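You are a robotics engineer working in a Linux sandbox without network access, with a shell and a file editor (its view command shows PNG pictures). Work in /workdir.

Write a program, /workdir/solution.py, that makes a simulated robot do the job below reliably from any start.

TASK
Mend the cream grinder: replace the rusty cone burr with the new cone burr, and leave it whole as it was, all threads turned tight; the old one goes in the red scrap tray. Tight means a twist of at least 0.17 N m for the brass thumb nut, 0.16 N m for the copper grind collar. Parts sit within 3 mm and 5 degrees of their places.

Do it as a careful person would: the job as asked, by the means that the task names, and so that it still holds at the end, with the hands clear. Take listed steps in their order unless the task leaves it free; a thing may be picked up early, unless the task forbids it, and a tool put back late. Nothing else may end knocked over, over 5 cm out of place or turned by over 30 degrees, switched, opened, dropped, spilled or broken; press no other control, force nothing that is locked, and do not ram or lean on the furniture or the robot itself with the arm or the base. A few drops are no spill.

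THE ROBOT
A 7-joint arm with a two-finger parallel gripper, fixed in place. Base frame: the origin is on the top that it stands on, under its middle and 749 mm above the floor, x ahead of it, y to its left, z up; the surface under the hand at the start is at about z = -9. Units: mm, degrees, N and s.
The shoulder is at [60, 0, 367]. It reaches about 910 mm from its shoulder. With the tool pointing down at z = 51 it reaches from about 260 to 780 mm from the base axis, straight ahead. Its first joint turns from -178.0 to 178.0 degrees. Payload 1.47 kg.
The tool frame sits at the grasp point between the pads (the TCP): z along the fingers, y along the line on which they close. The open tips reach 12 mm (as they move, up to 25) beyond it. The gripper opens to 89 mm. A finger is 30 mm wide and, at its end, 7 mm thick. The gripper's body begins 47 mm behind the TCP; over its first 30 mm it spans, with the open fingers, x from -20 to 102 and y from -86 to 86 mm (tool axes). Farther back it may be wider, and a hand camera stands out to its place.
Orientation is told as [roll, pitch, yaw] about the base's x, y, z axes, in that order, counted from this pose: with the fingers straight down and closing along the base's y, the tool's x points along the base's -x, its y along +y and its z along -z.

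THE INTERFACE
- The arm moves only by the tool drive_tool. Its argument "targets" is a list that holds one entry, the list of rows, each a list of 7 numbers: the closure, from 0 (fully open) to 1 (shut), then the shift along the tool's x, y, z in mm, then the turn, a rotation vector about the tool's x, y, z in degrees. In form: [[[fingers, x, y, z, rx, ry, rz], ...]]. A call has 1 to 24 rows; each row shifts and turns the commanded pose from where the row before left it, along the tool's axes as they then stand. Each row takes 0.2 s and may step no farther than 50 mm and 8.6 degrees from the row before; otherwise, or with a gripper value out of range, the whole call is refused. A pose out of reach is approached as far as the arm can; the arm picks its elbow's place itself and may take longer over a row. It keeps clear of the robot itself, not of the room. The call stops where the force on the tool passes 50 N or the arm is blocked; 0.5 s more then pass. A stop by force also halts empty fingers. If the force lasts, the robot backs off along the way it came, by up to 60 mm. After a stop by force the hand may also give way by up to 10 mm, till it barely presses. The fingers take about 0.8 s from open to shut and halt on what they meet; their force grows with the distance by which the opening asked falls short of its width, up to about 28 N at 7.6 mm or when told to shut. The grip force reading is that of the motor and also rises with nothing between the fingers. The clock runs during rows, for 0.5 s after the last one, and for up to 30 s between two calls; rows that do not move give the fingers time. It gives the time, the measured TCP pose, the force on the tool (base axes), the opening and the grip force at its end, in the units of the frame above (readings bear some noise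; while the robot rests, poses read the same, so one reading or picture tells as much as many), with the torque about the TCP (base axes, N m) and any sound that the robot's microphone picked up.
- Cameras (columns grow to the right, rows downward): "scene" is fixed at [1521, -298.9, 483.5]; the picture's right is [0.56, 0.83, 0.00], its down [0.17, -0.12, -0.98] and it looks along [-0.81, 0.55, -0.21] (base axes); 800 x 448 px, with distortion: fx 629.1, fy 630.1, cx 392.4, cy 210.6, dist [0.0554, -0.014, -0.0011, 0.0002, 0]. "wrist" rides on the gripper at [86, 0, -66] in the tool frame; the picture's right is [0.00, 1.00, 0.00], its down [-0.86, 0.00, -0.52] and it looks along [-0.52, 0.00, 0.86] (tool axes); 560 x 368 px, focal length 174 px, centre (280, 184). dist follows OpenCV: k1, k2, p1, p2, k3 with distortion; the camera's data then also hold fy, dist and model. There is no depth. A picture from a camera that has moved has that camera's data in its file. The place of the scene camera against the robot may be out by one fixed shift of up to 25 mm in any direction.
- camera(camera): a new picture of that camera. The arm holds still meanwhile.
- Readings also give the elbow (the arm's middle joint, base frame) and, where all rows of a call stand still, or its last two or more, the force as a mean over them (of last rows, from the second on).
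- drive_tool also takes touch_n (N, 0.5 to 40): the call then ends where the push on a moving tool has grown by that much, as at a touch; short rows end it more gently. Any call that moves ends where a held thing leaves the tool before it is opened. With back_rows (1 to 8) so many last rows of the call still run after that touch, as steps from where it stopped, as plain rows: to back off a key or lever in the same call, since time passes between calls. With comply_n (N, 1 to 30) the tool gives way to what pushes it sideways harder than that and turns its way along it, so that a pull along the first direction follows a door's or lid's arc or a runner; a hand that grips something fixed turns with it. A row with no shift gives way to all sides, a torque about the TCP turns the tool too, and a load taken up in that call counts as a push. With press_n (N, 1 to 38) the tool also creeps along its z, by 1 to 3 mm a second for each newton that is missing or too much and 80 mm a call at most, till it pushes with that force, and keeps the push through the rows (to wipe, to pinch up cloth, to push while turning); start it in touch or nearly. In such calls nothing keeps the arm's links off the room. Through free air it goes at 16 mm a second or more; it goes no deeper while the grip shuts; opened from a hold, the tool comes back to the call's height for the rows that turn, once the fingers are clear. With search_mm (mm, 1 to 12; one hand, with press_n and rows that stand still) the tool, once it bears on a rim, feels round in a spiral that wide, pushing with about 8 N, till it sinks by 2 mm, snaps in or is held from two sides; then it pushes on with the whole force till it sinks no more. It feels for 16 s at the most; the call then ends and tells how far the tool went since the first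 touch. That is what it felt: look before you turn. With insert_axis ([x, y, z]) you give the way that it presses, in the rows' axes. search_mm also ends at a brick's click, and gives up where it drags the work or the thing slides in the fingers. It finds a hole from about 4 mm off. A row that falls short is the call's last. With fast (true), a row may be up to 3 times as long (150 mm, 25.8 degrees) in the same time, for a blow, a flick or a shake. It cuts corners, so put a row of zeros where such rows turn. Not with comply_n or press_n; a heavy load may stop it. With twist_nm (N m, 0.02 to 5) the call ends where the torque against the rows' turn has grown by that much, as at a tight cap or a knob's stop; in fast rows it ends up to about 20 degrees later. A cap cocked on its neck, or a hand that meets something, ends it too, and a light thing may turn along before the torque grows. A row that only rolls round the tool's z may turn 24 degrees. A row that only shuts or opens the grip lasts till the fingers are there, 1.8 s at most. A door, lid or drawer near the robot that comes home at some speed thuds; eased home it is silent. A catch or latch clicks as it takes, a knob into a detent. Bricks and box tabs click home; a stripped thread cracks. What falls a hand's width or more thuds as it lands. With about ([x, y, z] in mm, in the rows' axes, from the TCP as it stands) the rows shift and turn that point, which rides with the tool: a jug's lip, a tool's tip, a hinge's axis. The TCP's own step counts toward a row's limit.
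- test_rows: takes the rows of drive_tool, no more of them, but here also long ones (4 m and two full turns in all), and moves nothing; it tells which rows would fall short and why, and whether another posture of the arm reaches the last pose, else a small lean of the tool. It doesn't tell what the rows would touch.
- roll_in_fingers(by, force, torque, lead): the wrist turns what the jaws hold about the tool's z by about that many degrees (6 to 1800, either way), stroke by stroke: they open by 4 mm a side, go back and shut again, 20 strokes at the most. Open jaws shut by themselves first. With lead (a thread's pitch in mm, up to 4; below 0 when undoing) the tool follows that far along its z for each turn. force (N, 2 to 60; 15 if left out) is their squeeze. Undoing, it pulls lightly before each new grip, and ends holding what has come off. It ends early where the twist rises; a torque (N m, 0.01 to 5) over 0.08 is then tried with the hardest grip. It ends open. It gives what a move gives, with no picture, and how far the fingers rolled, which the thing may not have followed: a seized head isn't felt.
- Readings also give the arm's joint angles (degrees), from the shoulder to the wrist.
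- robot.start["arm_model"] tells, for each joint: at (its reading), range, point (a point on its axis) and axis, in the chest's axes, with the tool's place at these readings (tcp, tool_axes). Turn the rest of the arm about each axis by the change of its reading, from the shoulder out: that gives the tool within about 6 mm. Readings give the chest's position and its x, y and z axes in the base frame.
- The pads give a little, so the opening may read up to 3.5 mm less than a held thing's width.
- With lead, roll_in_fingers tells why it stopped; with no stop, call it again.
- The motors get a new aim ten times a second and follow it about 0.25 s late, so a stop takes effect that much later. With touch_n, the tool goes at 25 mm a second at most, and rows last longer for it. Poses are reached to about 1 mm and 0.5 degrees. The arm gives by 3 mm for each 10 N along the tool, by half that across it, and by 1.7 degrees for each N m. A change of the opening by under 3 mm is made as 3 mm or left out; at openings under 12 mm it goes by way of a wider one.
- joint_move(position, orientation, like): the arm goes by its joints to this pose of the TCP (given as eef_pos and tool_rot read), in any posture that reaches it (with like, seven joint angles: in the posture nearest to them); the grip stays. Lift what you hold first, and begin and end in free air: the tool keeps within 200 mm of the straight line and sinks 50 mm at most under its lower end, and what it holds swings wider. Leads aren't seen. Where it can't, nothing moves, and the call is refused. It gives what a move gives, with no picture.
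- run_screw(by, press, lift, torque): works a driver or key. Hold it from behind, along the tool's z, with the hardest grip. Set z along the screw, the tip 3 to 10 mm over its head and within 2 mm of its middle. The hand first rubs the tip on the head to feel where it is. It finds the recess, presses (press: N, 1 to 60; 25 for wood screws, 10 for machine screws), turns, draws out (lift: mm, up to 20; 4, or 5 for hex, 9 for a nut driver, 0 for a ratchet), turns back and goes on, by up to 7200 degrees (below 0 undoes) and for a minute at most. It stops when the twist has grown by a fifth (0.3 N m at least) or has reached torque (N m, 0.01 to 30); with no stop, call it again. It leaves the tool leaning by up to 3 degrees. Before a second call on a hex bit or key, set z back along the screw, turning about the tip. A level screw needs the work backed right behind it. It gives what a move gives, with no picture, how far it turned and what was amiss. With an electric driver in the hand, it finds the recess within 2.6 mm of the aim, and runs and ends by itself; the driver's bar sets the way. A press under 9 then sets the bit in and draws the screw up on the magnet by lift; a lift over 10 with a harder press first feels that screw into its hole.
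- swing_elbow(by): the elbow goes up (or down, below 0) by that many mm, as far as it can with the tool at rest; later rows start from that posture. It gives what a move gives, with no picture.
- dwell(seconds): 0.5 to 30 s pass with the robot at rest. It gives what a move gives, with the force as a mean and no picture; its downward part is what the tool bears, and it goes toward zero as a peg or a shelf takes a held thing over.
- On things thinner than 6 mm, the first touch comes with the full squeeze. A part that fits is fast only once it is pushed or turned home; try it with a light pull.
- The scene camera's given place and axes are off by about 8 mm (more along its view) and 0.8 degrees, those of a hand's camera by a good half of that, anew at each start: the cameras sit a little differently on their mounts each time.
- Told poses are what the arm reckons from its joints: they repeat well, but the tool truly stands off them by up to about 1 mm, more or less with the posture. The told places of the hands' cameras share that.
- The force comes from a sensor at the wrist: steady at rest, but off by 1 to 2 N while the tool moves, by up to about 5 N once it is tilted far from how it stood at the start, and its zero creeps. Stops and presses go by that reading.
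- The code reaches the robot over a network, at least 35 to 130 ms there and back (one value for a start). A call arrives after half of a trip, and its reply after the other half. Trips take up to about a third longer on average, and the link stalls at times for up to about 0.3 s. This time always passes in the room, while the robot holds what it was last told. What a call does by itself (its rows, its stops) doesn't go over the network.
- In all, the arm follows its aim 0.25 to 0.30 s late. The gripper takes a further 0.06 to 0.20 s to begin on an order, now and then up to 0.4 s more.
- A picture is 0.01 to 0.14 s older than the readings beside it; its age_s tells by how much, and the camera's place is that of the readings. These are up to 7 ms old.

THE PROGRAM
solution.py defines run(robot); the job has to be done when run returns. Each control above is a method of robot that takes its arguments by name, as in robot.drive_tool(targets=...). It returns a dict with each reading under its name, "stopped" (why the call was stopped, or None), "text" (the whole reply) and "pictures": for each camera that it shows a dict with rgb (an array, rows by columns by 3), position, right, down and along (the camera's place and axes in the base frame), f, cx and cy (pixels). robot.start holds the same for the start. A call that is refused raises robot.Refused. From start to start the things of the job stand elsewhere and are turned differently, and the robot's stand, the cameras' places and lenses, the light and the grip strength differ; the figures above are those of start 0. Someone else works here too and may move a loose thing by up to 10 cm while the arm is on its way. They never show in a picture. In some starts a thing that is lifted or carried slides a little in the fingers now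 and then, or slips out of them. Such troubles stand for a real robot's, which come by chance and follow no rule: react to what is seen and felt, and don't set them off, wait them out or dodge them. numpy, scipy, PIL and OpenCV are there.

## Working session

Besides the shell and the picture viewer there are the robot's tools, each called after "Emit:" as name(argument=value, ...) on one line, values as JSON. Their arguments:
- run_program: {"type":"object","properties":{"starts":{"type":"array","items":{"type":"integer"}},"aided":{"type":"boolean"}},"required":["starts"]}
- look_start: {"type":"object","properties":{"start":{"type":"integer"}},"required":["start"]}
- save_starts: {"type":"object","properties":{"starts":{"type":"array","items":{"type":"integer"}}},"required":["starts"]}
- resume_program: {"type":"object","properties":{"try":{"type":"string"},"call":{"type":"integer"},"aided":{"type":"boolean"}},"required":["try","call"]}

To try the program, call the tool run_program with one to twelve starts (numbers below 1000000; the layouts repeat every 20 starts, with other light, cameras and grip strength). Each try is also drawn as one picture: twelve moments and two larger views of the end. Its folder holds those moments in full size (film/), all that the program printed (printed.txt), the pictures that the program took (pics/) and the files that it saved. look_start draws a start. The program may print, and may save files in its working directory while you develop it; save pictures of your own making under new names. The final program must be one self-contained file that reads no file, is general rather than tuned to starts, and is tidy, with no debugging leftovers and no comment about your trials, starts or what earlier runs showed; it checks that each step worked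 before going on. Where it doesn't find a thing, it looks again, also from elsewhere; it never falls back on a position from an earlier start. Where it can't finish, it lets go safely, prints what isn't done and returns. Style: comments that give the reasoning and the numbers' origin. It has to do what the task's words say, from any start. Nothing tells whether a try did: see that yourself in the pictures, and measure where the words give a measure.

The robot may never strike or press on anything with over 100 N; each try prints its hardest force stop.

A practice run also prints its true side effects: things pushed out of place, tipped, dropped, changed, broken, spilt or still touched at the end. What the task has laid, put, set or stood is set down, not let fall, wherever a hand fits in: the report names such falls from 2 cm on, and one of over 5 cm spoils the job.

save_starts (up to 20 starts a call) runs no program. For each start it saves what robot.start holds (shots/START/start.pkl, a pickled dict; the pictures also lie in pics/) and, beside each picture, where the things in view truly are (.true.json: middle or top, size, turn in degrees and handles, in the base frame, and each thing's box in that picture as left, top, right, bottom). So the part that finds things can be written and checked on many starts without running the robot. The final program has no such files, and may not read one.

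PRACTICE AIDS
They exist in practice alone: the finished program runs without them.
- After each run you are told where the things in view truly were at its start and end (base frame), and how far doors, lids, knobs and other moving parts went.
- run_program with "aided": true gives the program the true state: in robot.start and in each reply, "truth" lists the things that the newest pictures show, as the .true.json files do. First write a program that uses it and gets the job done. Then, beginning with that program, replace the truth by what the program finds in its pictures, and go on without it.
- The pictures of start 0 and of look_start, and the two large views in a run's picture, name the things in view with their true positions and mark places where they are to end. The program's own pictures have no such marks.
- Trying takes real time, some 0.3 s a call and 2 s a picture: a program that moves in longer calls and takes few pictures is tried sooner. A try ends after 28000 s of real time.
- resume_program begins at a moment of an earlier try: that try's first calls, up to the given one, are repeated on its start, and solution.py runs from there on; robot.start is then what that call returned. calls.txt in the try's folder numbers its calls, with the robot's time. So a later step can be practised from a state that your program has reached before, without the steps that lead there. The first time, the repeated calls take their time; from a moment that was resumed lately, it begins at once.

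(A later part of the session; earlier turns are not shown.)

```bash
cd /workdir/dev; cat src/30_things.py
```

```text
# ---------------------------------------------------------------- the parts and the table

@dataclass
class Colour:
    """Ranges of hue, saturation and brightness, taken against the grey of the table.

    Dividing by the table's colour removes the camera's cast and the light's strength.
    """
    hue: tuple = (-180, 180)
    saturation: tuple = (0, 1)
    brightness: tuple = (0, 99)

    def fits(self, rgb, grey):
        hsv = cv2.cvtColor((rgb / grey).astype(np.float32).reshape(-1, 1, 3), cv2.COLOR_RGB2HSV)
        hsv[..., 0] = wrap(hsv[..., 0])
        low, high = np.transpose([self.hue, self.saturation, self.brightness])
        return ((hsv >= low) & (hsv <= high)).all(-1).reshape(rgb.shape[:-1]).astype(np.float32)


TABLE_GREY = Colour(saturation=(0, 0.16), brightness=(0.55, 1.4))  # from shadow to sheen
DARK = Colour(saturation=(0, 0.6), brightness=(0, 0.68))


@dataclass(eq=False)
class Part:
    name: str
    shape: Shape
    colour: Colour
    seat: float   # height of its foot over the table when it is in the grinder
    width: float  # where the fingers take it
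    tips: float   # height of the fingertips over its foot when they do
    steady: float = 30.0      # a tilt from which it safely drops back onto its foot
    lying: tuple = (90, 180)  # tilts at which it comes to rest if it falls over
    squash: float = 0.0       # how far it is squeezed, if it is too soft for the full grip
    pitch: float = 0.0        # of its thread, if it has one,
    thread: float = 0.0       # the length of that thread,
    tight: float = 0.0        # and the twist that the task asks for

    @cached_property
    def holds(self):
        """Ways for it to sit between the pads, as (cost, slant, pose in the tool's frame, width)."""
        shape, found = self.shape, []
        widest = shape.corners[shape.corners[:, 0] > shape.radius - 0.1, 1].mean()
        usual = (self.tips + shape.height) / 2 + 1
        for extra, height, width in ((0, usual, self.width), (40, widest, 2 * shape.radius)):
            tip = tip_reach(width)
            pad = lattice(np.linspace(-15, 15, 11), [width / 2 + 1.5], tip - np.arange(0, 40, 3))
            for slant in range(-180, 180, 5):
                axis = rot(EY * slant) @ -UP
                for off_middle, depth in ((0, 12), (0, 6), (5, 6), (-5, 6), (9.5, 5.5), (-9.5, 5.5)):
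                    pose = Pose([off_middle, 0, tip - depth] - height * axis, axis)
                    if not shape.contains((pad - pose.foot) @ pose.frame()).any():  # nothing wider is in the way
                        found.append((extra + abs(off_middle) - depth, slant, pose, width))
        return found


BURR_FORM = ([[(4.2, 0), (15, 0), (15, 3), (10, 19), (10, 30), (4.2, 30)]],
             [(15, 0), (10.2, 30), (4.3, 30), (4.2, 0)])
LID = Part("bellows lid",
           Shape([[(0, 0), (21, 0), (21, 6.6), (29, 6.6), (29, 13), (27.1, 16), (9, 16), (9, 27), (7.5, 29), (0, 29)]],
                 [(21, 0), (29, 6.6), (29, 13), (27.1, 16), (9, 27)]),
           Colour((20, 115), (0.07, 0.55), (0.8, 9)), seat=240, width=18, tips=18, steady=55, lying=(144,))
BELLOWS = Part("bellows",
               Shape([[(21.8, 0), (25.3, 0), (25.3, 8), (29, 8), (29, 42), (21.8, 42)]],
                     [(21.8, 0), (25.3, 0), (29, 8), (29, 42), (21.8, 42)]),
               DARK, seat=205, width=58, tips=21, squash=5)
HOPPER = Part("dosing hopper",
              Shape([[(14.5, 0), (18, 0), (18, 9), (21, 9), (29, 20), (29, 45), (25.6, 45), (25.6, 23), (14.5, 10)]],
                    [(14.5, 0), (18, 0), (28.7, 20), (29, 45), (25.6, 45), (25.6, 23), (14.5, 10)]),
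              Colour(saturation=(0, 0.4)), seat=168, width=58, tips=22, steady=20)
COLLAR = Part("copper grind collar",
              Shape([[(26, 0), (29.3, 0), (29.3, 33), (28.7, 34), (20.4, 34), (19, 32), (19, 23), (26, 23)]],
                    [(26, 0), (29.3, 0), (28.7, 34), (20.4, 34), (19.1, 31.7)]),
              Colour((5, 42), (0.42, 1)), seat=143, width=59, tips=12, steady=40, pitch=2, thread=6, tight=0.16)
RING = Part("ring burr",
            Shape([[(17, 0), (21.5, 0), (21.5, 22), (13.5, 22), (13.5, 14)]],
                  [(17, 0), (21.5, 0), (21.5, 22), (13.5, 22)]),
            DARK, seat=144, width=43, tips=11.5, steady=40)
NUT = Part("brass thumb nut",
           Shape([[(3.3, 0), (11.7, 0), (11.7, 12.4), (3.3, 12.9)]],
                 [(3.3, 0), (11.7, 0.3), (11.6, 12.4), (3.3, 12.9)]),
           Colour((30, 75), (0.25, 1)), seat=172, width=23.5, tips=2, steady=40, lying=(90,),
           pitch=1, thread=6.2, tight=0.17)
RUSTY = Part("rusty cone burr", Shape(*BURR_FORM), Colour((5, 42), (0.42, 1), (0, 1.1)),
             seat=142, width=20, tips=19, lying=(100, 180))
NEW = Part("new cone burr", Shape(*BURR_FORM, fluted=True), Colour(brightness=(0.45, 99)),
           seat=142, width=20, tips=19, lying=(100, 180))
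COVERING = (NUT, RING, COLLAR, HOPPER, BELLOWS, LID)  # what goes on after the cone burr, in order

# What stays on the grinder's top plate: the threaded neck, and the shaft on its hub.
NECK = Shape([[(16.8, 0), (26, 0), (26, 9.4), (25.6, 10), (23, 10), (23, 2), (16.8, 2)],
              [(0, 0), (4, 0), (4, 29), (3, 30), (3, 40), (0, 40)]],
             [(12.1, 0), (16.8, 2), (23, 10), (25.6, 10), (3, 39.6)])
PLATE_TOP, NECK_TOP = 142.0, 152.0  # of the grinder's body and of its neck, over the table
TAB_TOP = 7.0  # of the ring burr's tabs, over its foot
TRAY_SIZE, TRAY_RIM, TRAY_FLOOR = (140, 110), 25.0, 4.0
CARD_SIZE, CARD_TOP = (100, 80), 12.0
BASE_SIZE, BASE_AHEAD = (116, 162), 19.0  # the grinder's base, whose middle is ahead of the axis
RED = Colour((-15, 15), (0.55, 1), (0.5, 9))


def rectangle(size, height, middle=(0, 0)):
    """A level panel: its middle and its two half sides."""
    return np.array([(*middle, height), (size[0] / 2, 0, 0), (0, size[1] / 2, 0)], float)


# The leaflet is a sheet, 420 mm wide and 265 mm high, that leans back from its lower edge.
LEAFLET_PANEL = np.array([(0, 76, 136), (210, 0, 0), (0, 76, 129)], float)

# Colour, panel, first step of the search, and the least score that counts as found.
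PANELS = {"tray": (RED, rectangle(TRAY_SIZE, TRAY_RIM), 12, 0.55),
          "card": (Colour((24, 48), (0.35, 0.72), (0.8, 9)), rectangle(CARD_SIZE, CARD_TOP), 12, 0.55),
          "leaflet": (Colour(saturation=(0, 0.33), brightness=(1.25, 9)), LEAFLET_PANEL, 24, 0.4)}


def table_colour(views):
    """The table's grey: the bulk of the nearly colourless things under a high camera."""
    found = []
    for view in views:
        points = at_height(view.eye, 0) + lattice(np.arange(-360, 361, 12), np.arange(-360, 361, 12), [0])
        rgb = view.colours(points[view.sees(points)])
        found.append(rgb[(rgb.min(1) > 0.62 * rgb.max(1)) & (rgb.max(1) > 90) & (rgb[:, 0] > 0.97 * rgb[:, 1])])
    return np.median(np.vstack(found), 0)


def colour_share(part, pose, views, grey):
    """How much of what should be the part shows its colour."""
    rims = part.shape.surface(pose)
    points = rims + 0.25 * (pose.at(part.shape.height / 2) - rims)
    rgb = np.vstack([view.colours(points)[view.sees(points)] for view in views])
    return float(part.colour.fits(rgb, grey).mean()) if len(rgb) else 0.0


def promising(part, views, spots, near):
    """Those spots at which every view that shows them has enough edges for the part to be there."""
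    middles = spots + part.shape.height / 2 * UP
    seen = np.array([view.sees(middles) for view in views])
    busy = np.array([sample(view.busyness(part.shape.radius, near), view.project(middles)) for view in views])
    return spots[seen.any(0) & ((busy > 0.05) | ~seen).all(0)]


def search_part(part, views, grey, spots, tilts=(0,), around=()):
    """Poses in which the part may rest on one of `spots`, best first, as (score, pose)."""
    shape, guesses = part.shape, []
    radii, rises = shape.corners[:, 0], shape.corners[:, 1] - shape.height / 2
    tiles = np.unique(np.floor(spots / [50, 50, 25]), axis=0, return_inverse=True)[1].ravel()
    for tile in np.unique(tiles):  # within a tile the outline is much the same
        members = spots[tiles == tile]
        centre = members.mean(0)
        for tilt in np.radians(tilts):
            lift = (radii * np.sin(tilt) - rises * np.cos(tilt)).max()
            for yaw in np.linspace(0, 360, int(20 * np.sin(tilt)) + 1, endpoint=False):
                axis = np.sin(tilt) * compass(yaw) + np.cos(tilt) * UP
                pose = Pose(centre + lift * UP - shape.height / 2 * axis, axis)
                scores = shape.agreement(pose, views, members - centre, 1.0, around)
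                pose = Pose(pose.foot + members[scores.argmax()] - centre, axis)
                guesses.append((scores.max() * min(1, 0.3 + colour_share(part, pose, views, grey)), pose))
    chosen, found = [], []
    for _, pose in sorted(guesses, key=lambda guess: -guess[0]):
        if len(chosen) < 12 and sum(level_distance(pose.foot, other.foot) < 30 for other in chosen) < 4:
            chosen.append(pose)
    for pose in chosen:
        pose = shape.refine(pose, views, np.diag([3, 3, 1.5]), 5 * pose.frame().T[:2], around, (3, 2, 1.5))
        score = shape.agreement(pose, views, around=around)[0]
        found.append((score * min(1, 0.4 + colour_share(part, pose, views, grey)), pose))
    return sorted(found, key=lambda result: -result[0])


def place_panel(views, maps, panel, spots, margin, half_turn=False):
    """Where a rectangle is that `maps` mark inside its border but not outside: (score, origin, yaw)."""
    ticks = np.linspace(-0.85, 0.85, 6)
    border = np.vstack([lattice(ticks, [-1, 1]), lattice([-1, 1], ticks)])
    fields = [np.dstack([marks * view.open, view.open]) for view, marks in zip(views, maps)]

    def marked(origins, yaw, outset):
        points = panel[0] + border @ (panel[1:] + outset * unit(panel[1:]))
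        points = origins[:, None] + points @ rot(UP * yaw).T
        total = sum(sample(field, view.project(points)) for view, field in zip(views, fields)).sum(1)
        return total[:, 0] / np.maximum(total[:, 1], 0.7 * len(border))

    yaws, turn = np.arange(0, 180 if half_turn else 360, 10.0), 10.0
    for _ in range(4):
        scores = np.array([marked(spots, yaw, -margin) - marked(spots, yaw, margin) for yaw in yaws])
        rows, columns = np.nonzero(scores > scores.max() - 0.01)
        middle = len(rows) // 2
        score, origin, yaw = scores.max(), spots[columns[middle]], yaws[rows[middle]]
        steps = np.linspace(-1, 1, 7)
        if len(spots) > 1:
            spots = origin + margin * lattice(steps, steps, [0])
        yaws, turn, margin = yaw + turn * steps, turn / 2, max(margin / 2, 4)
    return score, origin, yaw


class Bench:
    """What is where: the table, the things on it, the grinder and its parts."""

    CELL = 6.0

    def __init__(self, views, axis):
        self.z = axis[2]  # of the table's top
        self.grey = table_colour(views)
        self.axis = axis  # where the grinder's axis meets the table
        self.yaw = self.grinder_yaw(views)
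        self.fitted = dict.fromkeys((RUSTY, *COVERING), 0.0)  # part: how far it stands over its seat
        self.loose = {}   # part: pose, for those that lie about
        self.lost = {}    # part: where it last was, for those that have to be looked for
        self.panels = {}  # name: (origin, yaw), for tray, card and leaflet
        ticks = np.arange(-700, 701, self.CELL)
        self.cells = (axis + lattice(ticks, ticks, [0])).reshape(len(ticks), len(ticks), 3)
        self.views = []
        self.take_in(views)

    def grinder_yaw(self, views):
        not_table = [1 - TABLE_GREY.fits(view.rgb, self.grey) for view in views]
        return place_panel(views, not_table, rectangle(BASE_SIZE, 8, (0, -BASE_AHEAD)), self.axis[None], 10)[2]

    def refine_yaw(self, view):
        """The straight edges of the top plate give the grinder's turn to half a degree."""
        yaws = self.yaw + np.arange(-25, 25, 0.25)
        outward = compass(yaws[:, None] + np.arange(0, 360, 90))[:, None, :, None]
        along = np.cross(UP, outward)
        edges = outward * np.arange(41, 52, 0.3)[:, None, None, None] + along * np.linspace(-40, 40, 27)[:, None]
        scores = view.follows(self.axis + PLATE_TOP * UP + edges, along).mean(-1).max(1).mean(1)
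        if scores.max() > 0.5:
            self.yaw = yaws[scores.argmax()]

    def find_panel(self, name, views):
        """Note where the tray, the card or the leaflet is. False if these views do not show it."""
        colour, panel, margin, least = PANELS[name]
        maps = [ndimage.grey_closing(colour.fits(view.rgb, self.grey), 7) for view in views]  # fills in print
        stride = int(margin / self.CELL)
        spots = self.cells[::stride, ::stride].reshape(-1, 3)
        spots = spots[sum(sample(marks, view.project(spots)) for view, marks in zip(views, maps)) > 0.5]
        if len(spots) < 2:
            return False
        score, origin, yaw = place_panel(views, maps, panel, spots, margin, name != "leaflet")
        if score > least:
            self.panels[name] = origin, yaw
        return score > least

    def take_in(self, views):
        """Map the bare table, and look for the panels that are still missing."""
        self.views += views
        bare = sum(view.sees(self.cells) * TABLE_GREY.fits(view.colours(self.cells), self.grey)
                   for view in self.views)
        patches = ndimage.label(ndimage.binary_opening(bare > 0))[0]
        self.bare = patches == np.bincount(patches[patches > 0]).argmax()
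        outline = cv2.convexHull(np.argwhere(self.bare)[:, ::-1].astype(np.int32))
        self.table_top = cv2.fillConvexPoly(np.zeros(self.bare.shape, np.uint8), outline, 1) > 0
        for name in PANELS:
            if name not in self.panels:
                self.find_panel(name, self.views)

    def leaflet_points(self):
        origin, yaw = self.panels["leaflet"]
        points = LEAFLET_PANEL[0] + lattice(*[np.linspace(-1, 1, 15)] * 2) @ LEAFLET_PANEL[1:]
        return origin + points @ rot(UP * yaw).T

    def lookup(self, grid, x, y):
        first = self.cells[0, 0]
        return sample(grid.astype(np.float32), np.stack([y - first[1], x - first[0]], -1) / self.CELL)

    def seat(self, part):
        return Pose.upright(self.axis + part.seat * UP)

    def comes_next(self, part):
        return len(self.fitted) == (COVERING.index(part) + 1 if part in COVERING else 0)

    def lose(self, part, near):
        self.forget(part)
        self.lost[part] = near

    def forget(self, part):
        for record in (self.fitted, self.loose, self.lost):
            record.pop(part, None)

    def note(self, part, pose):
        """Record where a part has been seen, which may be back on the grinder."""
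        self.forget(part)
        rise = part.shape.surface(pose)[:, 2].max() - self.seat(part).at(part.shape.height)[2]
        if level_distance(pose.foot, self.axis) < 3 and pose.tilt < 5 and -3 < rise < part.thread + 3:
            self.fitted[part] = float(np.clip(rise, 0, part.thread))
        else:
            self.loose[part] = pose

    def stack(self):
        """The neck and the parts that are now on it, as one shape standing on the top plate."""
        pieces = [(NECK, 0)] + [(part.shape, part.seat + rise - PLATE_TOP) for part, rise in self.fitted.items()]
        shape = Shape([profile + [0, rise] for piece, rise in pieces for profile in piece.profiles],
                      np.vstack([piece.rims + [0, rise] for piece, rise in pieces]))
        return shape, Pose.upright(self.axis + PLATE_TOP * UP)

    def stack_top(self):
        return self.z + PLATE_TOP + self.stack()[0].height

    def body_points(self):
        return self.axis + lattice([-45, 45], [-45, 45], [25, PLATE_TOP]) @ rot(UP * self.yaw).T

    def known_heights(self, without=None):
        """A height map of the things whose shape and place are known."""
        heights, z = HeightMap(self.z), self.z
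        heights.add_box((0, 40), 0, (280, 340), 105)  # the robot's own plate,
        heights.add_post(SHOULDER, 70, 430)           # its column
        heights.add_post((-100, 170), 45, 2000)       # and its mast
        heights.add_box(self.axis - BASE_AHEAD * compass(self.yaw + 90), self.yaw, BASE_SIZE, z + 14)
        heights.add_box(self.axis - 30 * compass(self.yaw + 90), self.yaw, (36, 90), z + 125)  # the spout
        heights.add_box(self.axis, self.yaw, (98, 98), z + PLATE_TOP)
        heights.add_post(self.axis, NECK.radius, z + NECK_TOP)
        heights.add_post(self.axis, 3, z + PLATE_TOP + NECK.height)
        for part, rise in self.fitted.items():
            radius = part.shape.radius if part is LID else part.width / 2
            heights.add_post(self.axis, radius, z + part.seat + rise + part.shape.height)
        if "tray" in self.panels:
            u, v = heights.local(*self.panels["tray"])
            outside = np.maximum(abs(u) - TRAY_SIZE[0] / 2, abs(v) - TRAY_SIZE[1] / 2)
            heights.add(outside < 3, z + np.where(outside > -10, TRAY_RIM, TRAY_FLOOR))
        if "card" in self.panels:
            heights.add_box(*self.panels["card"], CARD_SIZE, z + CARD_TOP)
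            heights.add_post(self.panels["card"][0], 5, z + 2 * CARD_TOP)  # its peg
        if "leaflet" in self.panels:
            u, v = heights.local(*self.panels["leaflet"])
            heights.add((abs(u) < 212) & (abs(v - 97) < 99), z + np.minimum(267, 10 + 1.7 * v))
        for part, pose in self.loose.items():
            if part is not without:
                points, middle = part.shape.surface(pose), pose.at(part.shape.height / 2)
                heights.add_post(middle, level_distance(points, middle).max(), points[:, 2].max())
        return heights

    def clutter(self, heights):
        """The cells of a height map where something unknown, such as cloth, covers the table."""
        known = ndimage.binary_dilation(heights.top > self.z + 1, iterations=4)
        covered = (self.lookup(self.bare, heights.x, heights.y) < 0.5) & ~known
        return cv2.morphologyEx(covered.astype(np.uint8), cv2.MORPH_OPEN, np.ones((15, 15), np.uint8)) > 0

    def heights(self, without=None):
        """A height map of all that the arm has to keep clear of, with safe guesses for the unknown."""
        heights = self.known_heights(without)
        clutter = ndimage.binary_dilation(self.clutter(heights), iterations=3)
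        if without in self.loose:  # round a part that lies there, the fingers feel their way
            clutter &= np.hypot(*heights.local(self.loose[without].foot, 0)) > without.shape.radius + 55
        heights.add(clutter, self.z + 70)
        table = ndimage.binary_dilation(self.table_top, iterations=8)
        heights.add(self.lookup(table, heights.x, heights.y) < 0.5, self.z + 200)  # there may be a counter
        if any(level_distance(near, self.axis) < 120 for near in self.lost.values()):
            heights.add_post(self.axis, 55, self.stack_top() + 55)  # a lost part may be perched there
        return heights

    def supports(self, near, radius):
        """Spots about a point on which a part may rest, and those from which it may lean on a step."""
        heights = self.known_heights()
        steps = np.arange(-radius, radius + 0.1, 3.0)
        spots = at_height(near, 0) + lattice(steps, steps, [0])
        spots = spots[self.lookup(self.table_top, *spots.T[:2]) > 0.5]
        highest, lowest, step = (heights.lookup(grid, spots)[:, None] for grid in (
            heights.widened(4), ndimage.minimum_filter(heights.top, 7), heights.widened(28)))
        on_cloth = spots[heights.lookup(self.clutter(heights), spots)]
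        leaning = (spots + lowest * UP)[(step - lowest > 4).ravel()]
        cushioned = [on_cloth + (self.z + depth) * UP for depth in (12, 24)]
        return np.vstack([spots + highest * UP, leaning, *cushioned]), leaning

    def free_spots(self, room, elbow_room, near, without=None):
        """Bare places in easy reach, `room` from anything and `elbow_room` from what is tall, nearest first."""
        heights = self.heights(without)
        tops = heights.lookup(heights.top, self.cells) - self.z
        good = ndimage.distance_transform_edt(self.bare & (tops < 1)) * self.CELL > room
        good &= ndimage.distance_transform_edt(tops < 80) * self.CELL > elbow_room
        good &= abs(level_distance(self.cells, SHOULDER) - 470) < 150
        spots, spaced = self.cells[good], []
        while len(spots):
            spaced.append(spots[level_distance(spots, near).argmin()])
            spots = spots[level_distance(spots, spaced[-1]) > 50]
        return spaced
```

```bash
cd /workdir/dev; cat src/40_look.py
```

```text
# ---------------------------------------------------------------- looking and getting about

# Least agreement of outline and picture that counts as seeing a thing. The real
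# thing scores 0.45 to 0.9, chance edges seldom as much as 0.3.
GRINDER_SCORE, PART_SCORE = 0.33, 0.32


class Lookout:
    """Carries the hand camera about and keeps the picture of the bench up to date."""

    OVERHEAD = 395.0  # a height for the TCP that clears everything on the table

    def __init__(self, robot):
        self.robot, self.arm = robot, Arm(robot)
        self.mount = np.zeros(6)
        self.bench = None
        self.held, self.in_hand = None, None  # the part in the fingers and its pose in the tool's frame

    def look(self):
        return View(self.robot.camera(camera="wrist")["pictures"]["wrist"], self.mount, self.arm)

    def hull(self, opening):
        """Points on the hand and its load, with the fingers anywhere on their way to this opening."""
        if self.held:
            return np.vstack([hand_points(self.arm.opening), self.held.shape.surface(self.in_hand)])
        return np.vstack([hand_points(each) for each in set(np.linspace(self.arm.opening, opening, 3).round())])

    def planner(self, without=None):
        return Planner(self.arm, self.bench.heights(without))

    def held_pose(self):
        return self.in_hand.carried_by(self.arm.p, self.arm.axes)

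    def check_hold(self):
        """If the fingers have lost their part, note where, and say so."""
        part = self.held
        if part and ("left the tool" in (self.arm.stopped or "") or self.arm.opening < part.width - part.squash - 7):
            self.bench.lose(part, self.arm.p)
            self.held = None
            raise Trouble(f"the {part.name} slipped out of the fingers")

    def follow(self, way):
        """Go along a planned way; slowly with a part, so that it is not flung if it slips."""
        self.arm.through(way, pace=20 if self.held else ROW_SHIFT, rest=1)
        self.check_hold()
        arrived = self.arm.is_at(*way[-1]) and not self.arm.stopped
        self.arm.settle()
        if not arrived:
            raise Trouble("the arm was stopped on its way")

    def right_elbow(self, toward):
        """Bring the arm back to its plain posture, high up on the side of a point.

        Moves by rows let the elbow wander off sideways, most of all on long ways round the robot.
        """
        p, axes = at_height(SHOULDER + 400 * compass(azimuth(toward)), self.OVERHEAD), hand(azimuth(toward))
        way = self.planner().route(p, axes, self.hull(self.arm.opening))
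        if way:
            self.arm.through(way)
            if self.arm.p[2] > self.OVERHEAD - 20:
                self.arm.swing_to(p, axes)

    def travel(self, poses, opening=FULL_OPENING, margin=8.0):
        """Go to the first of these poses that has a clear way; empty fingers go to `opening`. False if none has."""
        arm = self.arm
        if poses and not self.held and (abs(arm.q[2]) > 55 or abs(azimuth(poses[0][0]) - azimuth(arm.p)) > 50):
            self.right_elbow(poses[0][0])
        planner, hull = self.planner(), self.hull(opening)
        berth = 22 if self.held else 14  # a carried part may slide down the fingers
        for p, axes in poses:
            way = planner.allows(p, axes, hull, margin) and planner.route(p, axes, hull, berth)
            if way:
                if not self.held:
                    arm.set_opening(opening)
                self.follow(way)
                return True
        return False

    def look_at(self, point, distance, side):
        """A view of a point from about `distance` beyond the TCP, with the camera on that side of it."""
        choices = [(further + 1.5 * abs(lean) + 0.7 * abs(aside), further, aside, lean)
                   for further in (0, 30, 60, 100, 150) for aside in (0, -20, 20, -45, 45)
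                   for lean in (0, 12, 24, 36, -12, -24) if abs(side + aside) <= 140]
        heights, poses = self.bench.known_heights(), []
        for _, further, aside, lean in sorted(choices):
            axes = hand(azimuth(point) + side + aside, outward_lean(point, lean))
            p = point - axes @ [15, 0, distance + further]
            sight_line = np.linspace(point, p + axes @ CAMERA, 20)[5:]
            if (sight_line[:, 2] > heights.lookup(heights.top, sight_line)).all():
                poses.append((p, axes))
        return self.look() if self.travel(poses, margin=15) else None

    def look_round(self, point, distance):
        """Views of a point from three sides."""
        sides = np.array([-115, 0, 115]) * (1 if self.arm.wound > 0 else -1)
        return [view for view in (self.look_at(point, distance, side) for side in sides) if view]

    def spot_lid(self, views):
        """The likeliest place of the grinder's lid in uncalibrated views, as (score, pose)."""
        grey = table_colour(views)
        spots = lattice(np.arange(-700, 820, 4), np.arange(-760, 760, 4), [LID.seat - 5])
        spots = spots[abs(level_distance(spots, SHOULDER) - 480) < 260]
        found = [(0.0, None)]
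        for view in views:
            tan = view.sees(spots + 16 * UP) & (LID.colour.fits(view.colours(spots + 16 * UP), grey) > 0)
            found += search_part(LID, [view], grey, spots[tan])[:1]
        return max(found, key=lambda result: result[0])

    def turn_overhead(self, point):
        """Three views from high over a point, which between them show the whole table."""
        side = -120 if self.arm.q[6] > 0 else 120
        self.arm.swing_to(at_height(point, self.OVERHEAD), hand(azimuth(point) + side))
        views = [self.look()]
        for _ in range(2):
            self.arm.roll(side, rest=1)
            views.append(self.look())
        return views

    def find_grinder(self):
        """Get above the grinder. The rough pose of its lid, and the views from there."""
        score, lid = self.spot_lid([View(self.robot.start["pictures"]["wrist"], arm=self.arm)])
        vantages = [SHOULDER + 420 * compass(toward) for toward in (azimuth(self.arm.p), 20, -50, 90)]
        for _ in range(8):
            if score < 0.36 and not vantages:
                break
            above = lid.foot if score >= 0.36 else vantages.pop(0)
            views = self.turn_overhead(above)
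            score, lid = self.spot_lid(views)
            if score > 0.55 and level_distance(lid.foot, above) < 50:
                return calibrate(LID.shape, lid, 6.0, views)[1], views
        raise Trouble("the grinder is nowhere to be seen")

    def survey(self):
        """Find the grinder, calibrate the hand camera on its lid, and map the table."""
        arm = self.arm
        lid, views = self.find_grinder()
        # The camera tells heights only roughly, so the shut fingers feel for the lid's knob.
        knob = lid.at(LID.shape.height + tip_reach(0))
        arm.set_opening(0)
        arm.through([(at_height(knob, self.OVERHEAD), arm.aim_axes), (knob + 22 * UP, arm.aim_axes)], rest=5)
        if arm.move(knob - 25 * UP, pace=2, touch_n=2.5):
            raise Trouble("the grinder's lid is not where it was seen")
        lid = Pose.upright(at_height(lid.foot, arm.p[2] - tip_reach(0) - LID.shape.height))
        arm.move(arm.aim + 25 * UP)
        arm.set_opening(FULL_OPENING)
        way_round = -np.sign(arm.wound)
        for side, offset in ((120, (0, 0, 60)), (40, (30, 35, 65)), (-40, (70, -20, 65)), (-120, (0, 0, 60))):
            axes = hand(azimuth(lid.foot) + side * way_round)
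            arm.move(lid.foot - axes @ offset, axes, rest=4)
            views.append(self.look())
        mount, lid = calibrate(LID.shape, lid, 0.05, views)
        if min(LID.shape.agreement(lid, [view])[0] for view in views) < 0.4:
            raise Trouble("the grinder moved while it was being measured")
        self.mount, self.bench = mount, Bench(views, lid.foot - LID.seat * UP)
        self.find_panels()

    def find_panels(self):
        """Look from high over each side of the grinder for the tray, the card and the leaflet."""
        bench = self.bench
        for toward in (0, 180, 90, -90):
            if len(bench.panels) < len(PANELS):
                bench.take_in(self.look_round(bench.axis + 220 * compass(bench.yaw + toward), 300))
        if "tray" not in bench.panels:
            raise Trouble("the scrap tray is nowhere to be seen")

    def fit_upright(self, shape, pose, views, radius):
        """The best upright pose within `radius` of the given one, and its score."""
        step = max(1.0, radius / 45)
        steps = np.arange(-radius, radius + 0.1, step)
        shifts = lattice(steps, steps, [0])
        pose = Pose.upright(pose.foot + shifts[shape.agreement(pose, views, shifts, 0.4 + 0.3 * step).argmax()])
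        pose = shape.refine(pose, views, [2 * EX, 2 * EY, 0.1 * UP], reaches=(1.5, 1.25))
        return pose, shape.agreement(pose, views)[0]

    def sight_grinder(self, view):
        """Measure the grinder's axis afresh. False if the grinder is not where or as it should be."""
        bench = self.bench
        if self.held:
            view.mask(self.held.shape.surface(self.held_pose()))
        pose, score = self.fit_upright(*bench.stack(), [view], 5)
        if score < GRINDER_SCORE:
            return False
        # Single sightings scatter by half a millimetre, so small changes are averaged.
        change = at_height(pose.foot, bench.z) - bench.axis
        bench.axis = bench.axis + change * (0.6 if np.linalg.norm(change) < 1.2 else 1)
        bench.refine_yaw(view)
        return True

    def follow_grinder(self):
        """Look for the grinder about its last place, since someone may have moved it."""
        bench = self.bench
        shape, pose = bench.stack()
        for radius in (135, 12):
            views = self.look_round(pose.at(shape.height), 110)
            pose, score = self.fit_upright(shape, pose, views, radius)
        if score < GRINDER_SCORE:
            raise Trouble("the grinder is not as it was left")
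        bench.axis = at_height(pose.foot, bench.z)
        bench.yaw = bench.grinder_yaw(views)

    def resting_places(self, part, views, near, radius):
        """Scored poses of the part, on whatever it may rest on about a point, best first."""
        bench, found = self.bench, []
        for view in views:
            view.drop_long_edges(part.shape.height + 25, near)
            if "leaflet" in bench.panels:
                view.mask(bench.leaflet_points())
            for other, pose in bench.loose.items():
                view.mask(other.shape.surface(pose))
        if bench.comes_next(part) and level_distance(near, bench.axis) < radius + 10:
            steps = np.arange(-12, 13, 2)
            perches = bench.axis + lattice(steps, steps, np.arange(part.seat, bench.stack_top() - bench.z + 3, 3))
            found += search_part(part, views, bench.grey, perches, (0, 20), [bench.stack()])
        resting, leaning = bench.supports(near, radius)
        for low, high in ((PLATE_TOP - 1, NECK_TOP + 1), (-1, 60)):  # on the grinder, then round it
            for spots, tilts, weight in ((resting, (0, *part.lying), 1.0), (leaning, (30, 60), 0.88)):
                spots = spots[(spots[:, 2] > bench.z + low) & (spots[:, 2] < bench.z + high)]
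                results = search_part(part, views, bench.grey, promising(part, views, spots, near), tilts)
                found += [(weight * score, pose) for score, pose in results]
            for view in views:
                view.mask(bench.body_points())
        return sorted(found, key=lambda result: -result[0])

    def examine(self, part, near):
        """Look closely from three sides and note the part's pose. False if it is not there."""
        views = self.look_round(near, 55 + part.shape.radius)
        self.bench.lose(part, self.bench.lost.get(part, near))
        found = self.resting_places(part, views, near, 24) if len(views) > 1 else []
        if found and found[0][0] > PART_SCORE:
            self.bench.note(part, found[0][1])
        return part not in self.bench.lost

    def find(self, part):
        """Search for a lost part, first about where it last was and then all over the table."""
        bench, near, tried = self.bench, self.bench.lost[part], []
        if level_distance(near, bench.axis) < 30 and self.examine(part, at_height(bench.axis, bench.stack_top())):
            return
        places = at_height(near, bench.z) + 220 * lattice(range(-5, 6), range(-5, 6), [0])
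        places = places[(bench.lookup(bench.table_top, *places.T[:2]) > 0.5)
                        & (abs(level_distance(places, SHOULDER) - 500) < 350)]
        for place in sorted(places, key=lambda place: level_distance(place, near)):
            over_plate = PLATE_TOP * (level_distance(place, bench.axis) < 70)
            views = self.look_round(place + over_plate * UP, 185 - over_plate / 2)
            for score, pose in self.resting_places(part, views, place, 150)[:6] if len(views) > 1 else []:
                middle = pose.at(part.shape.height / 2)
                if score > 0.75 * PART_SCORE and all(np.linalg.norm(middle - other) > 20 for other in tried):
                    tried.append(middle)
                    if self.examine(part, middle):
                        return
        raise Trouble(f"the {part.name} is nowhere to be seen")
```

```bash
cd /workdir/dev; cat src/50_handle.py
```

```text
# ---------------------------------------------------------------- picking up and setting down

SIDES = (0, 30, -30, 60, -60, 90, -90, 120, -120)  # headings to try, counted from straight outward


class Handler(Lookout):
    """Takes parts from above, sets them down, and stands up those that lie."""

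    def lower(self, goal, careful, force=3.0):
        """Go straight down to `goal`, the last `careful` mm slowly. False if something is met first.

        Friction leaves the arm a little beside its aim, and by much the same amount all the
        way down, so the miss at the end of the first stretch is made good in the second.
        """
        arm = self.arm
        if arm.aim[2] > goal[2] + careful + 1:
            if not arm.move(goal + careful * UP, pace=5, touch_n=force + 1):
                return False
        return arm.move(goal + at_height(arm.aim - arm.p, 0), pace=1.6, touch_n=force)

    def shut_on(self, part, pose, width=None):
        """Grip a part that stands at `pose`, and make sure that it is what the fingers met."""
        arm, width = self.arm, width or part.width
        in_hand = pose.seen_from(arm.p, arm.axes)
        arm.fingers(width - part.squash if part.squash else 0)
        if abs(arm.opening + part.squash - width) > 4:
            self.let_go(min(width + 25, FULL_OPENING))
            raise Trouble(f"the fingers missed the {part.name}")
        # The pads centre the part between them and line it up with their faces.
        self.held, self.in_hand = part, Pose(in_hand.foot * [1, 0, 1], unit(in_hand.axis * [1, 0, 1]))

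    def let_go(self, opening, rise=45.0):
        self.held = None
        self.arm.fingers(opening)
        self.arm.move(self.arm.aim + rise * UP, pace=20, rest=1)
        self.arm.settle()

    def lift_clear(self):
        """Draw the held part straight up until it is clear of what stood under and in it."""
        arm, part = self.arm, self.held
        self.bench.forget(part)
        planner, pose = self.planner(), self.held_pose()
        depth = -planner.headroom(planner.roomy, np.vstack([part.shape.surface(pose), pose.foot]))
        arm.move(arm.aim + (np.clip(depth, 0, 45) + 25) * UP, pace=10)
        self.check_hold()
        arm.settle()

    def grip_point(self, part, pose):
        """Where the TCP is when the fingers hold an upright part from above."""
        return pose.foot + (part.tips + tip_reach(part.width - 2)) * UP

    def hover(self, part, pose, top, headings):
        """Go above a part with the fingers ready for it. False if it cannot be taken from above."""
        opening = min(part.width + 24, FULL_OPENING)
        grip = self.grip_point(part, pose)
        if part not in self.bench.fitted:
            planner = self.planner(without=part)
            hull = hand_points(opening) - [0, 0, 1]  # a millimetre's doubt about the part's height
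            headings = [heading for heading in headings if planner.allows(grip, hand(heading), hull)]
        above = at_height(grip, top + tip_reach(opening) + 12)
        return self.travel([(above, hand(heading)) for heading in headings], opening, margin=4)

    def tab_bearing(self, view, pose):
        """The direction of the ring burr's red tabs, or None if neither shows."""
        angles = np.arange(0, 360, 0.5)
        outward = compass(angles) @ rot(swing(UP, pose.axis)).T
        points = pose.at(TAB_TOP) + np.array([23, 24, 25])[:, None, None] * outward
        red = (RED.fits(view.colours(points), self.bench.grey) * view.sees(points)).mean(0)
        red *= outward @ unit(at_height(view.eye - pose.foot, 0)) > -0.2  # the ring hides its far side
        # A tab spans about 14 degrees; anything red that is wider is in the background.
        merit = 2 * ndimage.uniform_filter1d(red, 28, mode="wrap") - 2 * ndimage.uniform_filter1d(red, 56, mode="wrap")
        if merit.max() < 0.3:
            return None
        offsets = wrap(angles - angles[merit.argmax()])
        return angles[merit.argmax()] + np.average(offsets, weights=red * (abs(offsets) < 14))

    def take_loose(self, part):
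        """Take an upright part from above and on its axis. False if it is not there."""
        bench, tabs = self.bench, None
        for _ in range(6):
            pose = bench.loose[part]
            headings = [azimuth(pose.foot) + side for side in SIDES]
            if tabs is not None:
                headings = [headings[0] + wrap(tabs - headings[0], 180) + side for side in (0, 30, -30)]
            if not self.hover(part, pose, pose.foot[2] + part.shape.height, headings):
                self.shift(part)
                return False
            view = self.look()
            seen, score = self.fit_upright(part.shape, pose, [view], 14)
            if score < PART_SCORE:
                break
            bench.loose[part] = seen = Pose.upright(at_height(seen.foot, pose.foot[2]))
            if part is RING:  # its tabs have to stay clear of the pads and in the camera's view
                tabs = self.tab_bearing(view, seen)
                heading = heading_and_lean(self.arm.axes)[0]
                if tabs is None or abs(wrap(tabs - heading, 180)) > 35:
                    tabs = heading + 90 if tabs is None else tabs
                    continue
            if level_distance(seen.foot, self.arm.p) < 5:
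                self.grip(part, seen)
                return True
        bench.lose(part, pose.foot)
        return False

    def grip(self, part, pose):
        """From right above an upright part, go down and grip it."""
        if not self.lower(self.grip_point(part, pose), 5, force=5):
            self.let_go(min(part.width + 30, FULL_OPENING))
            raise Trouble(f"the fingers met something on the way to the {part.name}")
        self.shut_on(part, pose)

    def placings(self, part, in_hand, spot, tilt=0.0, leeway=20.0):
        """Tool poses that set a held part on a spot at about this tilt, best first, as (p, axes)."""
        surface, found = part.shape.surface(in_hand), []
        for nod in range(-60, 61, 5):
            miss = abs(angle_between(hand(0) @ rot(EY * nod) @ in_hand.axis, UP) - tilt)
            for side in range(-135, 136, 15) if miss <= leeway + 1 else ():
                axes = hand(azimuth(spot) + side) @ rot(EY * nod)
                p = at_height(spot - axes @ in_hand.at(part.shape.height / 2), spot[2] - (surface @ axes[2]).min())
                found.append((abs(nod) + 1.3 * miss + 0.05 * abs(side), p, axes))
        return [placing[1:] for placing in sorted(found, key=lambda placing: placing[0])]

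    def set_down(self, p, axes):
        """Lower the held part until it stands, about where the TCP is at `p`, and let go."""
        arm, part = self.arm, self.held
        if not self.travel([(p + rise * UP, axes) for rise in (28, 45)], margin=0):
            raise OutOfReach(f"there is no clear way to set the {part.name} down")
        in_the_air = self.lower(p - 12 * UP, 17)
        self.check_hold()
        if in_the_air:
            raise Trouble(f"there is nothing to bear the {part.name}")
        pose = self.in_hand.carried_by(at_height(arm.p, p[2]), arm.axes)
        self.bench.loose[part] = pose if pose.tilt > 3 else Pose.upright(pose.foot)
        self.let_go(min(max(arm.opening, part.width) + 34, FULL_OPENING), 35)

    def park(self):
        """Stand the held part on bare table near the grinder."""
        part, bench = self.held, self.bench
        for spot in bench.free_spots(part.shape.radius + 42, 115, bench.axis):
            placings = self.placings(part, self.in_hand, spot, leeway=180)
            p, axes = min(placings, key=lambda placing: angle_between(placing[1][:, 0], compass(azimuth(spot))))
            if not self.travel([(p + 40 * UP - back * axes[:, 0], axes) for back in (50, 25)]):
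                continue
            view = self.look()
            view.mask(part.shape.surface(self.held_pose()))
            patch = spot + (part.shape.radius + 10) * lattice(*[np.linspace(-1, 1, 13)] * 2, [0])
            # Something may have been put there since the table was mapped.
            if TABLE_GREY.fits(view.colours(patch[view.sees(patch)]), bench.grey).mean() > 0.8:
                return self.set_down(p, axes)
        raise OutOfReach(f"there is no room to put the {part.name}")

    def grasps(self, part, pose):
        """Ways to pinch a part across its axis however it lies, best first, as (p, axes, width)."""
        level, found = unit(np.cross(UP, pose.axis + 1e-3 * EX)), []
        for around in range(0, 360, 15):
            across = rot(pose.axis * around) @ level
            if abs(across[2]) > 0.4:
                continue
            along_axis = np.column_stack([np.cross(pose.axis, across), across, -pose.axis])
            for cost, slant, in_hand, width in part.holds:
                axes = along_axis @ rot(-EY * slant)
                leaning = angle_between(axes[:, 2], -UP)
                if leaning < 61 and abs(wrap(bearing(axes[:, 0]) - azimuth(pose.foot))) < 150:
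                    # What the hand cannot make good by leaning when it puts the part down is left as tilt.
                    cost += leaning + 60 * abs(across[2]) + 1.2 * max(abs(slant) - 50, 0)
                    found.append((cost, pose.foot - axes @ in_hand.foot, axes, width))
        return [grasp[1:] for grasp in sorted(found, key=lambda grasp: grasp[0])]

    def shifts(self, part, pose, planner, spots, laid=False):
        """Pairs of a grasp and a placing that stand the part on one of the spots, or lay it there."""
        tilt, leeway = (min(part.lying[0], 100), 15) if laid else (0, part.steady)
        for p, axes, width in self.grasps(part, pose):
            in_hand = pose.seen_from(p, axes)
            if abs(angle_between(in_hand.axis, -UP) - tilt) > leeway + 60:
                continue
            hull = np.vstack([hand_points(width + 18), hand_points(width + 8)])
            if planner.allows(p - 1.5 * UP, axes, hull) and planner.reaches(p + 70 * UP, axes):
                placings = (placing for spot in spots for placing in self.placings(part, in_hand, spot, tilt, leeway)
                            if planner.allows(*placing, hull, 2.5))
                for placing in islice(placings, 0, 12 if laid else 1, 2):
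                    # It is only worth laying a part down so that it can be stood up from there.
                    if not laid or next(self.shifts(part, in_hand.carried_by(*placing), planner, spots), None):
                        yield p, axes, width, placing
                        break

    def plan_shift(self, part):
        pose, planner = self.bench.loose[part], self.planner(without=part)
        spots = [spot for elbow_room in (190, 150, 115)
                 for spot in self.bench.free_spots(part.shape.radius + 45, elbow_room, pose.foot, part)[:1]]
        for laid in (False, True):
            yield from islice(self.shifts(part, pose, planner, spots, laid), 10)

    def shift(self, part):
        """Bring a part out onto open table, standing it up as far as one grip allows."""
        pose = self.bench.loose[part]
        for p, axes, width, placing in self.plan_shift(part):
            rises = 2 * part.shape.radius + np.array([5, 25])
            if not self.travel([(p + rise * UP, axes) for rise in rises], width + 18, margin=0):
                continue
            if not self.lower(p, 6) and self.arm.p[2] > p[2] + 3:
                self.let_go(width + 25)
                raise Trouble(f"the fingers met something on the way to the {part.name}")
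            self.shut_on(part, pose, width)
            self.lift_clear()
            self.set_down(*placing)
            self.examine(part, self.bench.loose[part].at(part.shape.height / 2))
            return
        raise OutOfReach(f"the {part.name} cannot be reached")

    def is_handy(self, part):
        """Whether a loose part stands upright where the hand can take it from above."""
        pose, planner = self.bench.loose[part], self.planner(without=part)
        grip, hull = self.grip_point(part, pose) + UP, hand_points(min(part.width + 24, FULL_OPENING))
        return (pose.tilt < 7 and abs(level_distance(grip, SHOULDER) - 455) < 205
                and any(planner.allows(grip, hand(azimuth(grip) + side), hull) for side in SIDES))

    def make_handy(self, part):
        """Find a part if it is lost, and bring it to where and how it can be taken from above."""
        for _ in range(6):
            if part in self.bench.lost:
                self.find(part)
            if part not in self.bench.loose or self.is_handy(part):
                return
            self.shift(part)
        raise Trouble(f"the {part.name} will not stand up")
```

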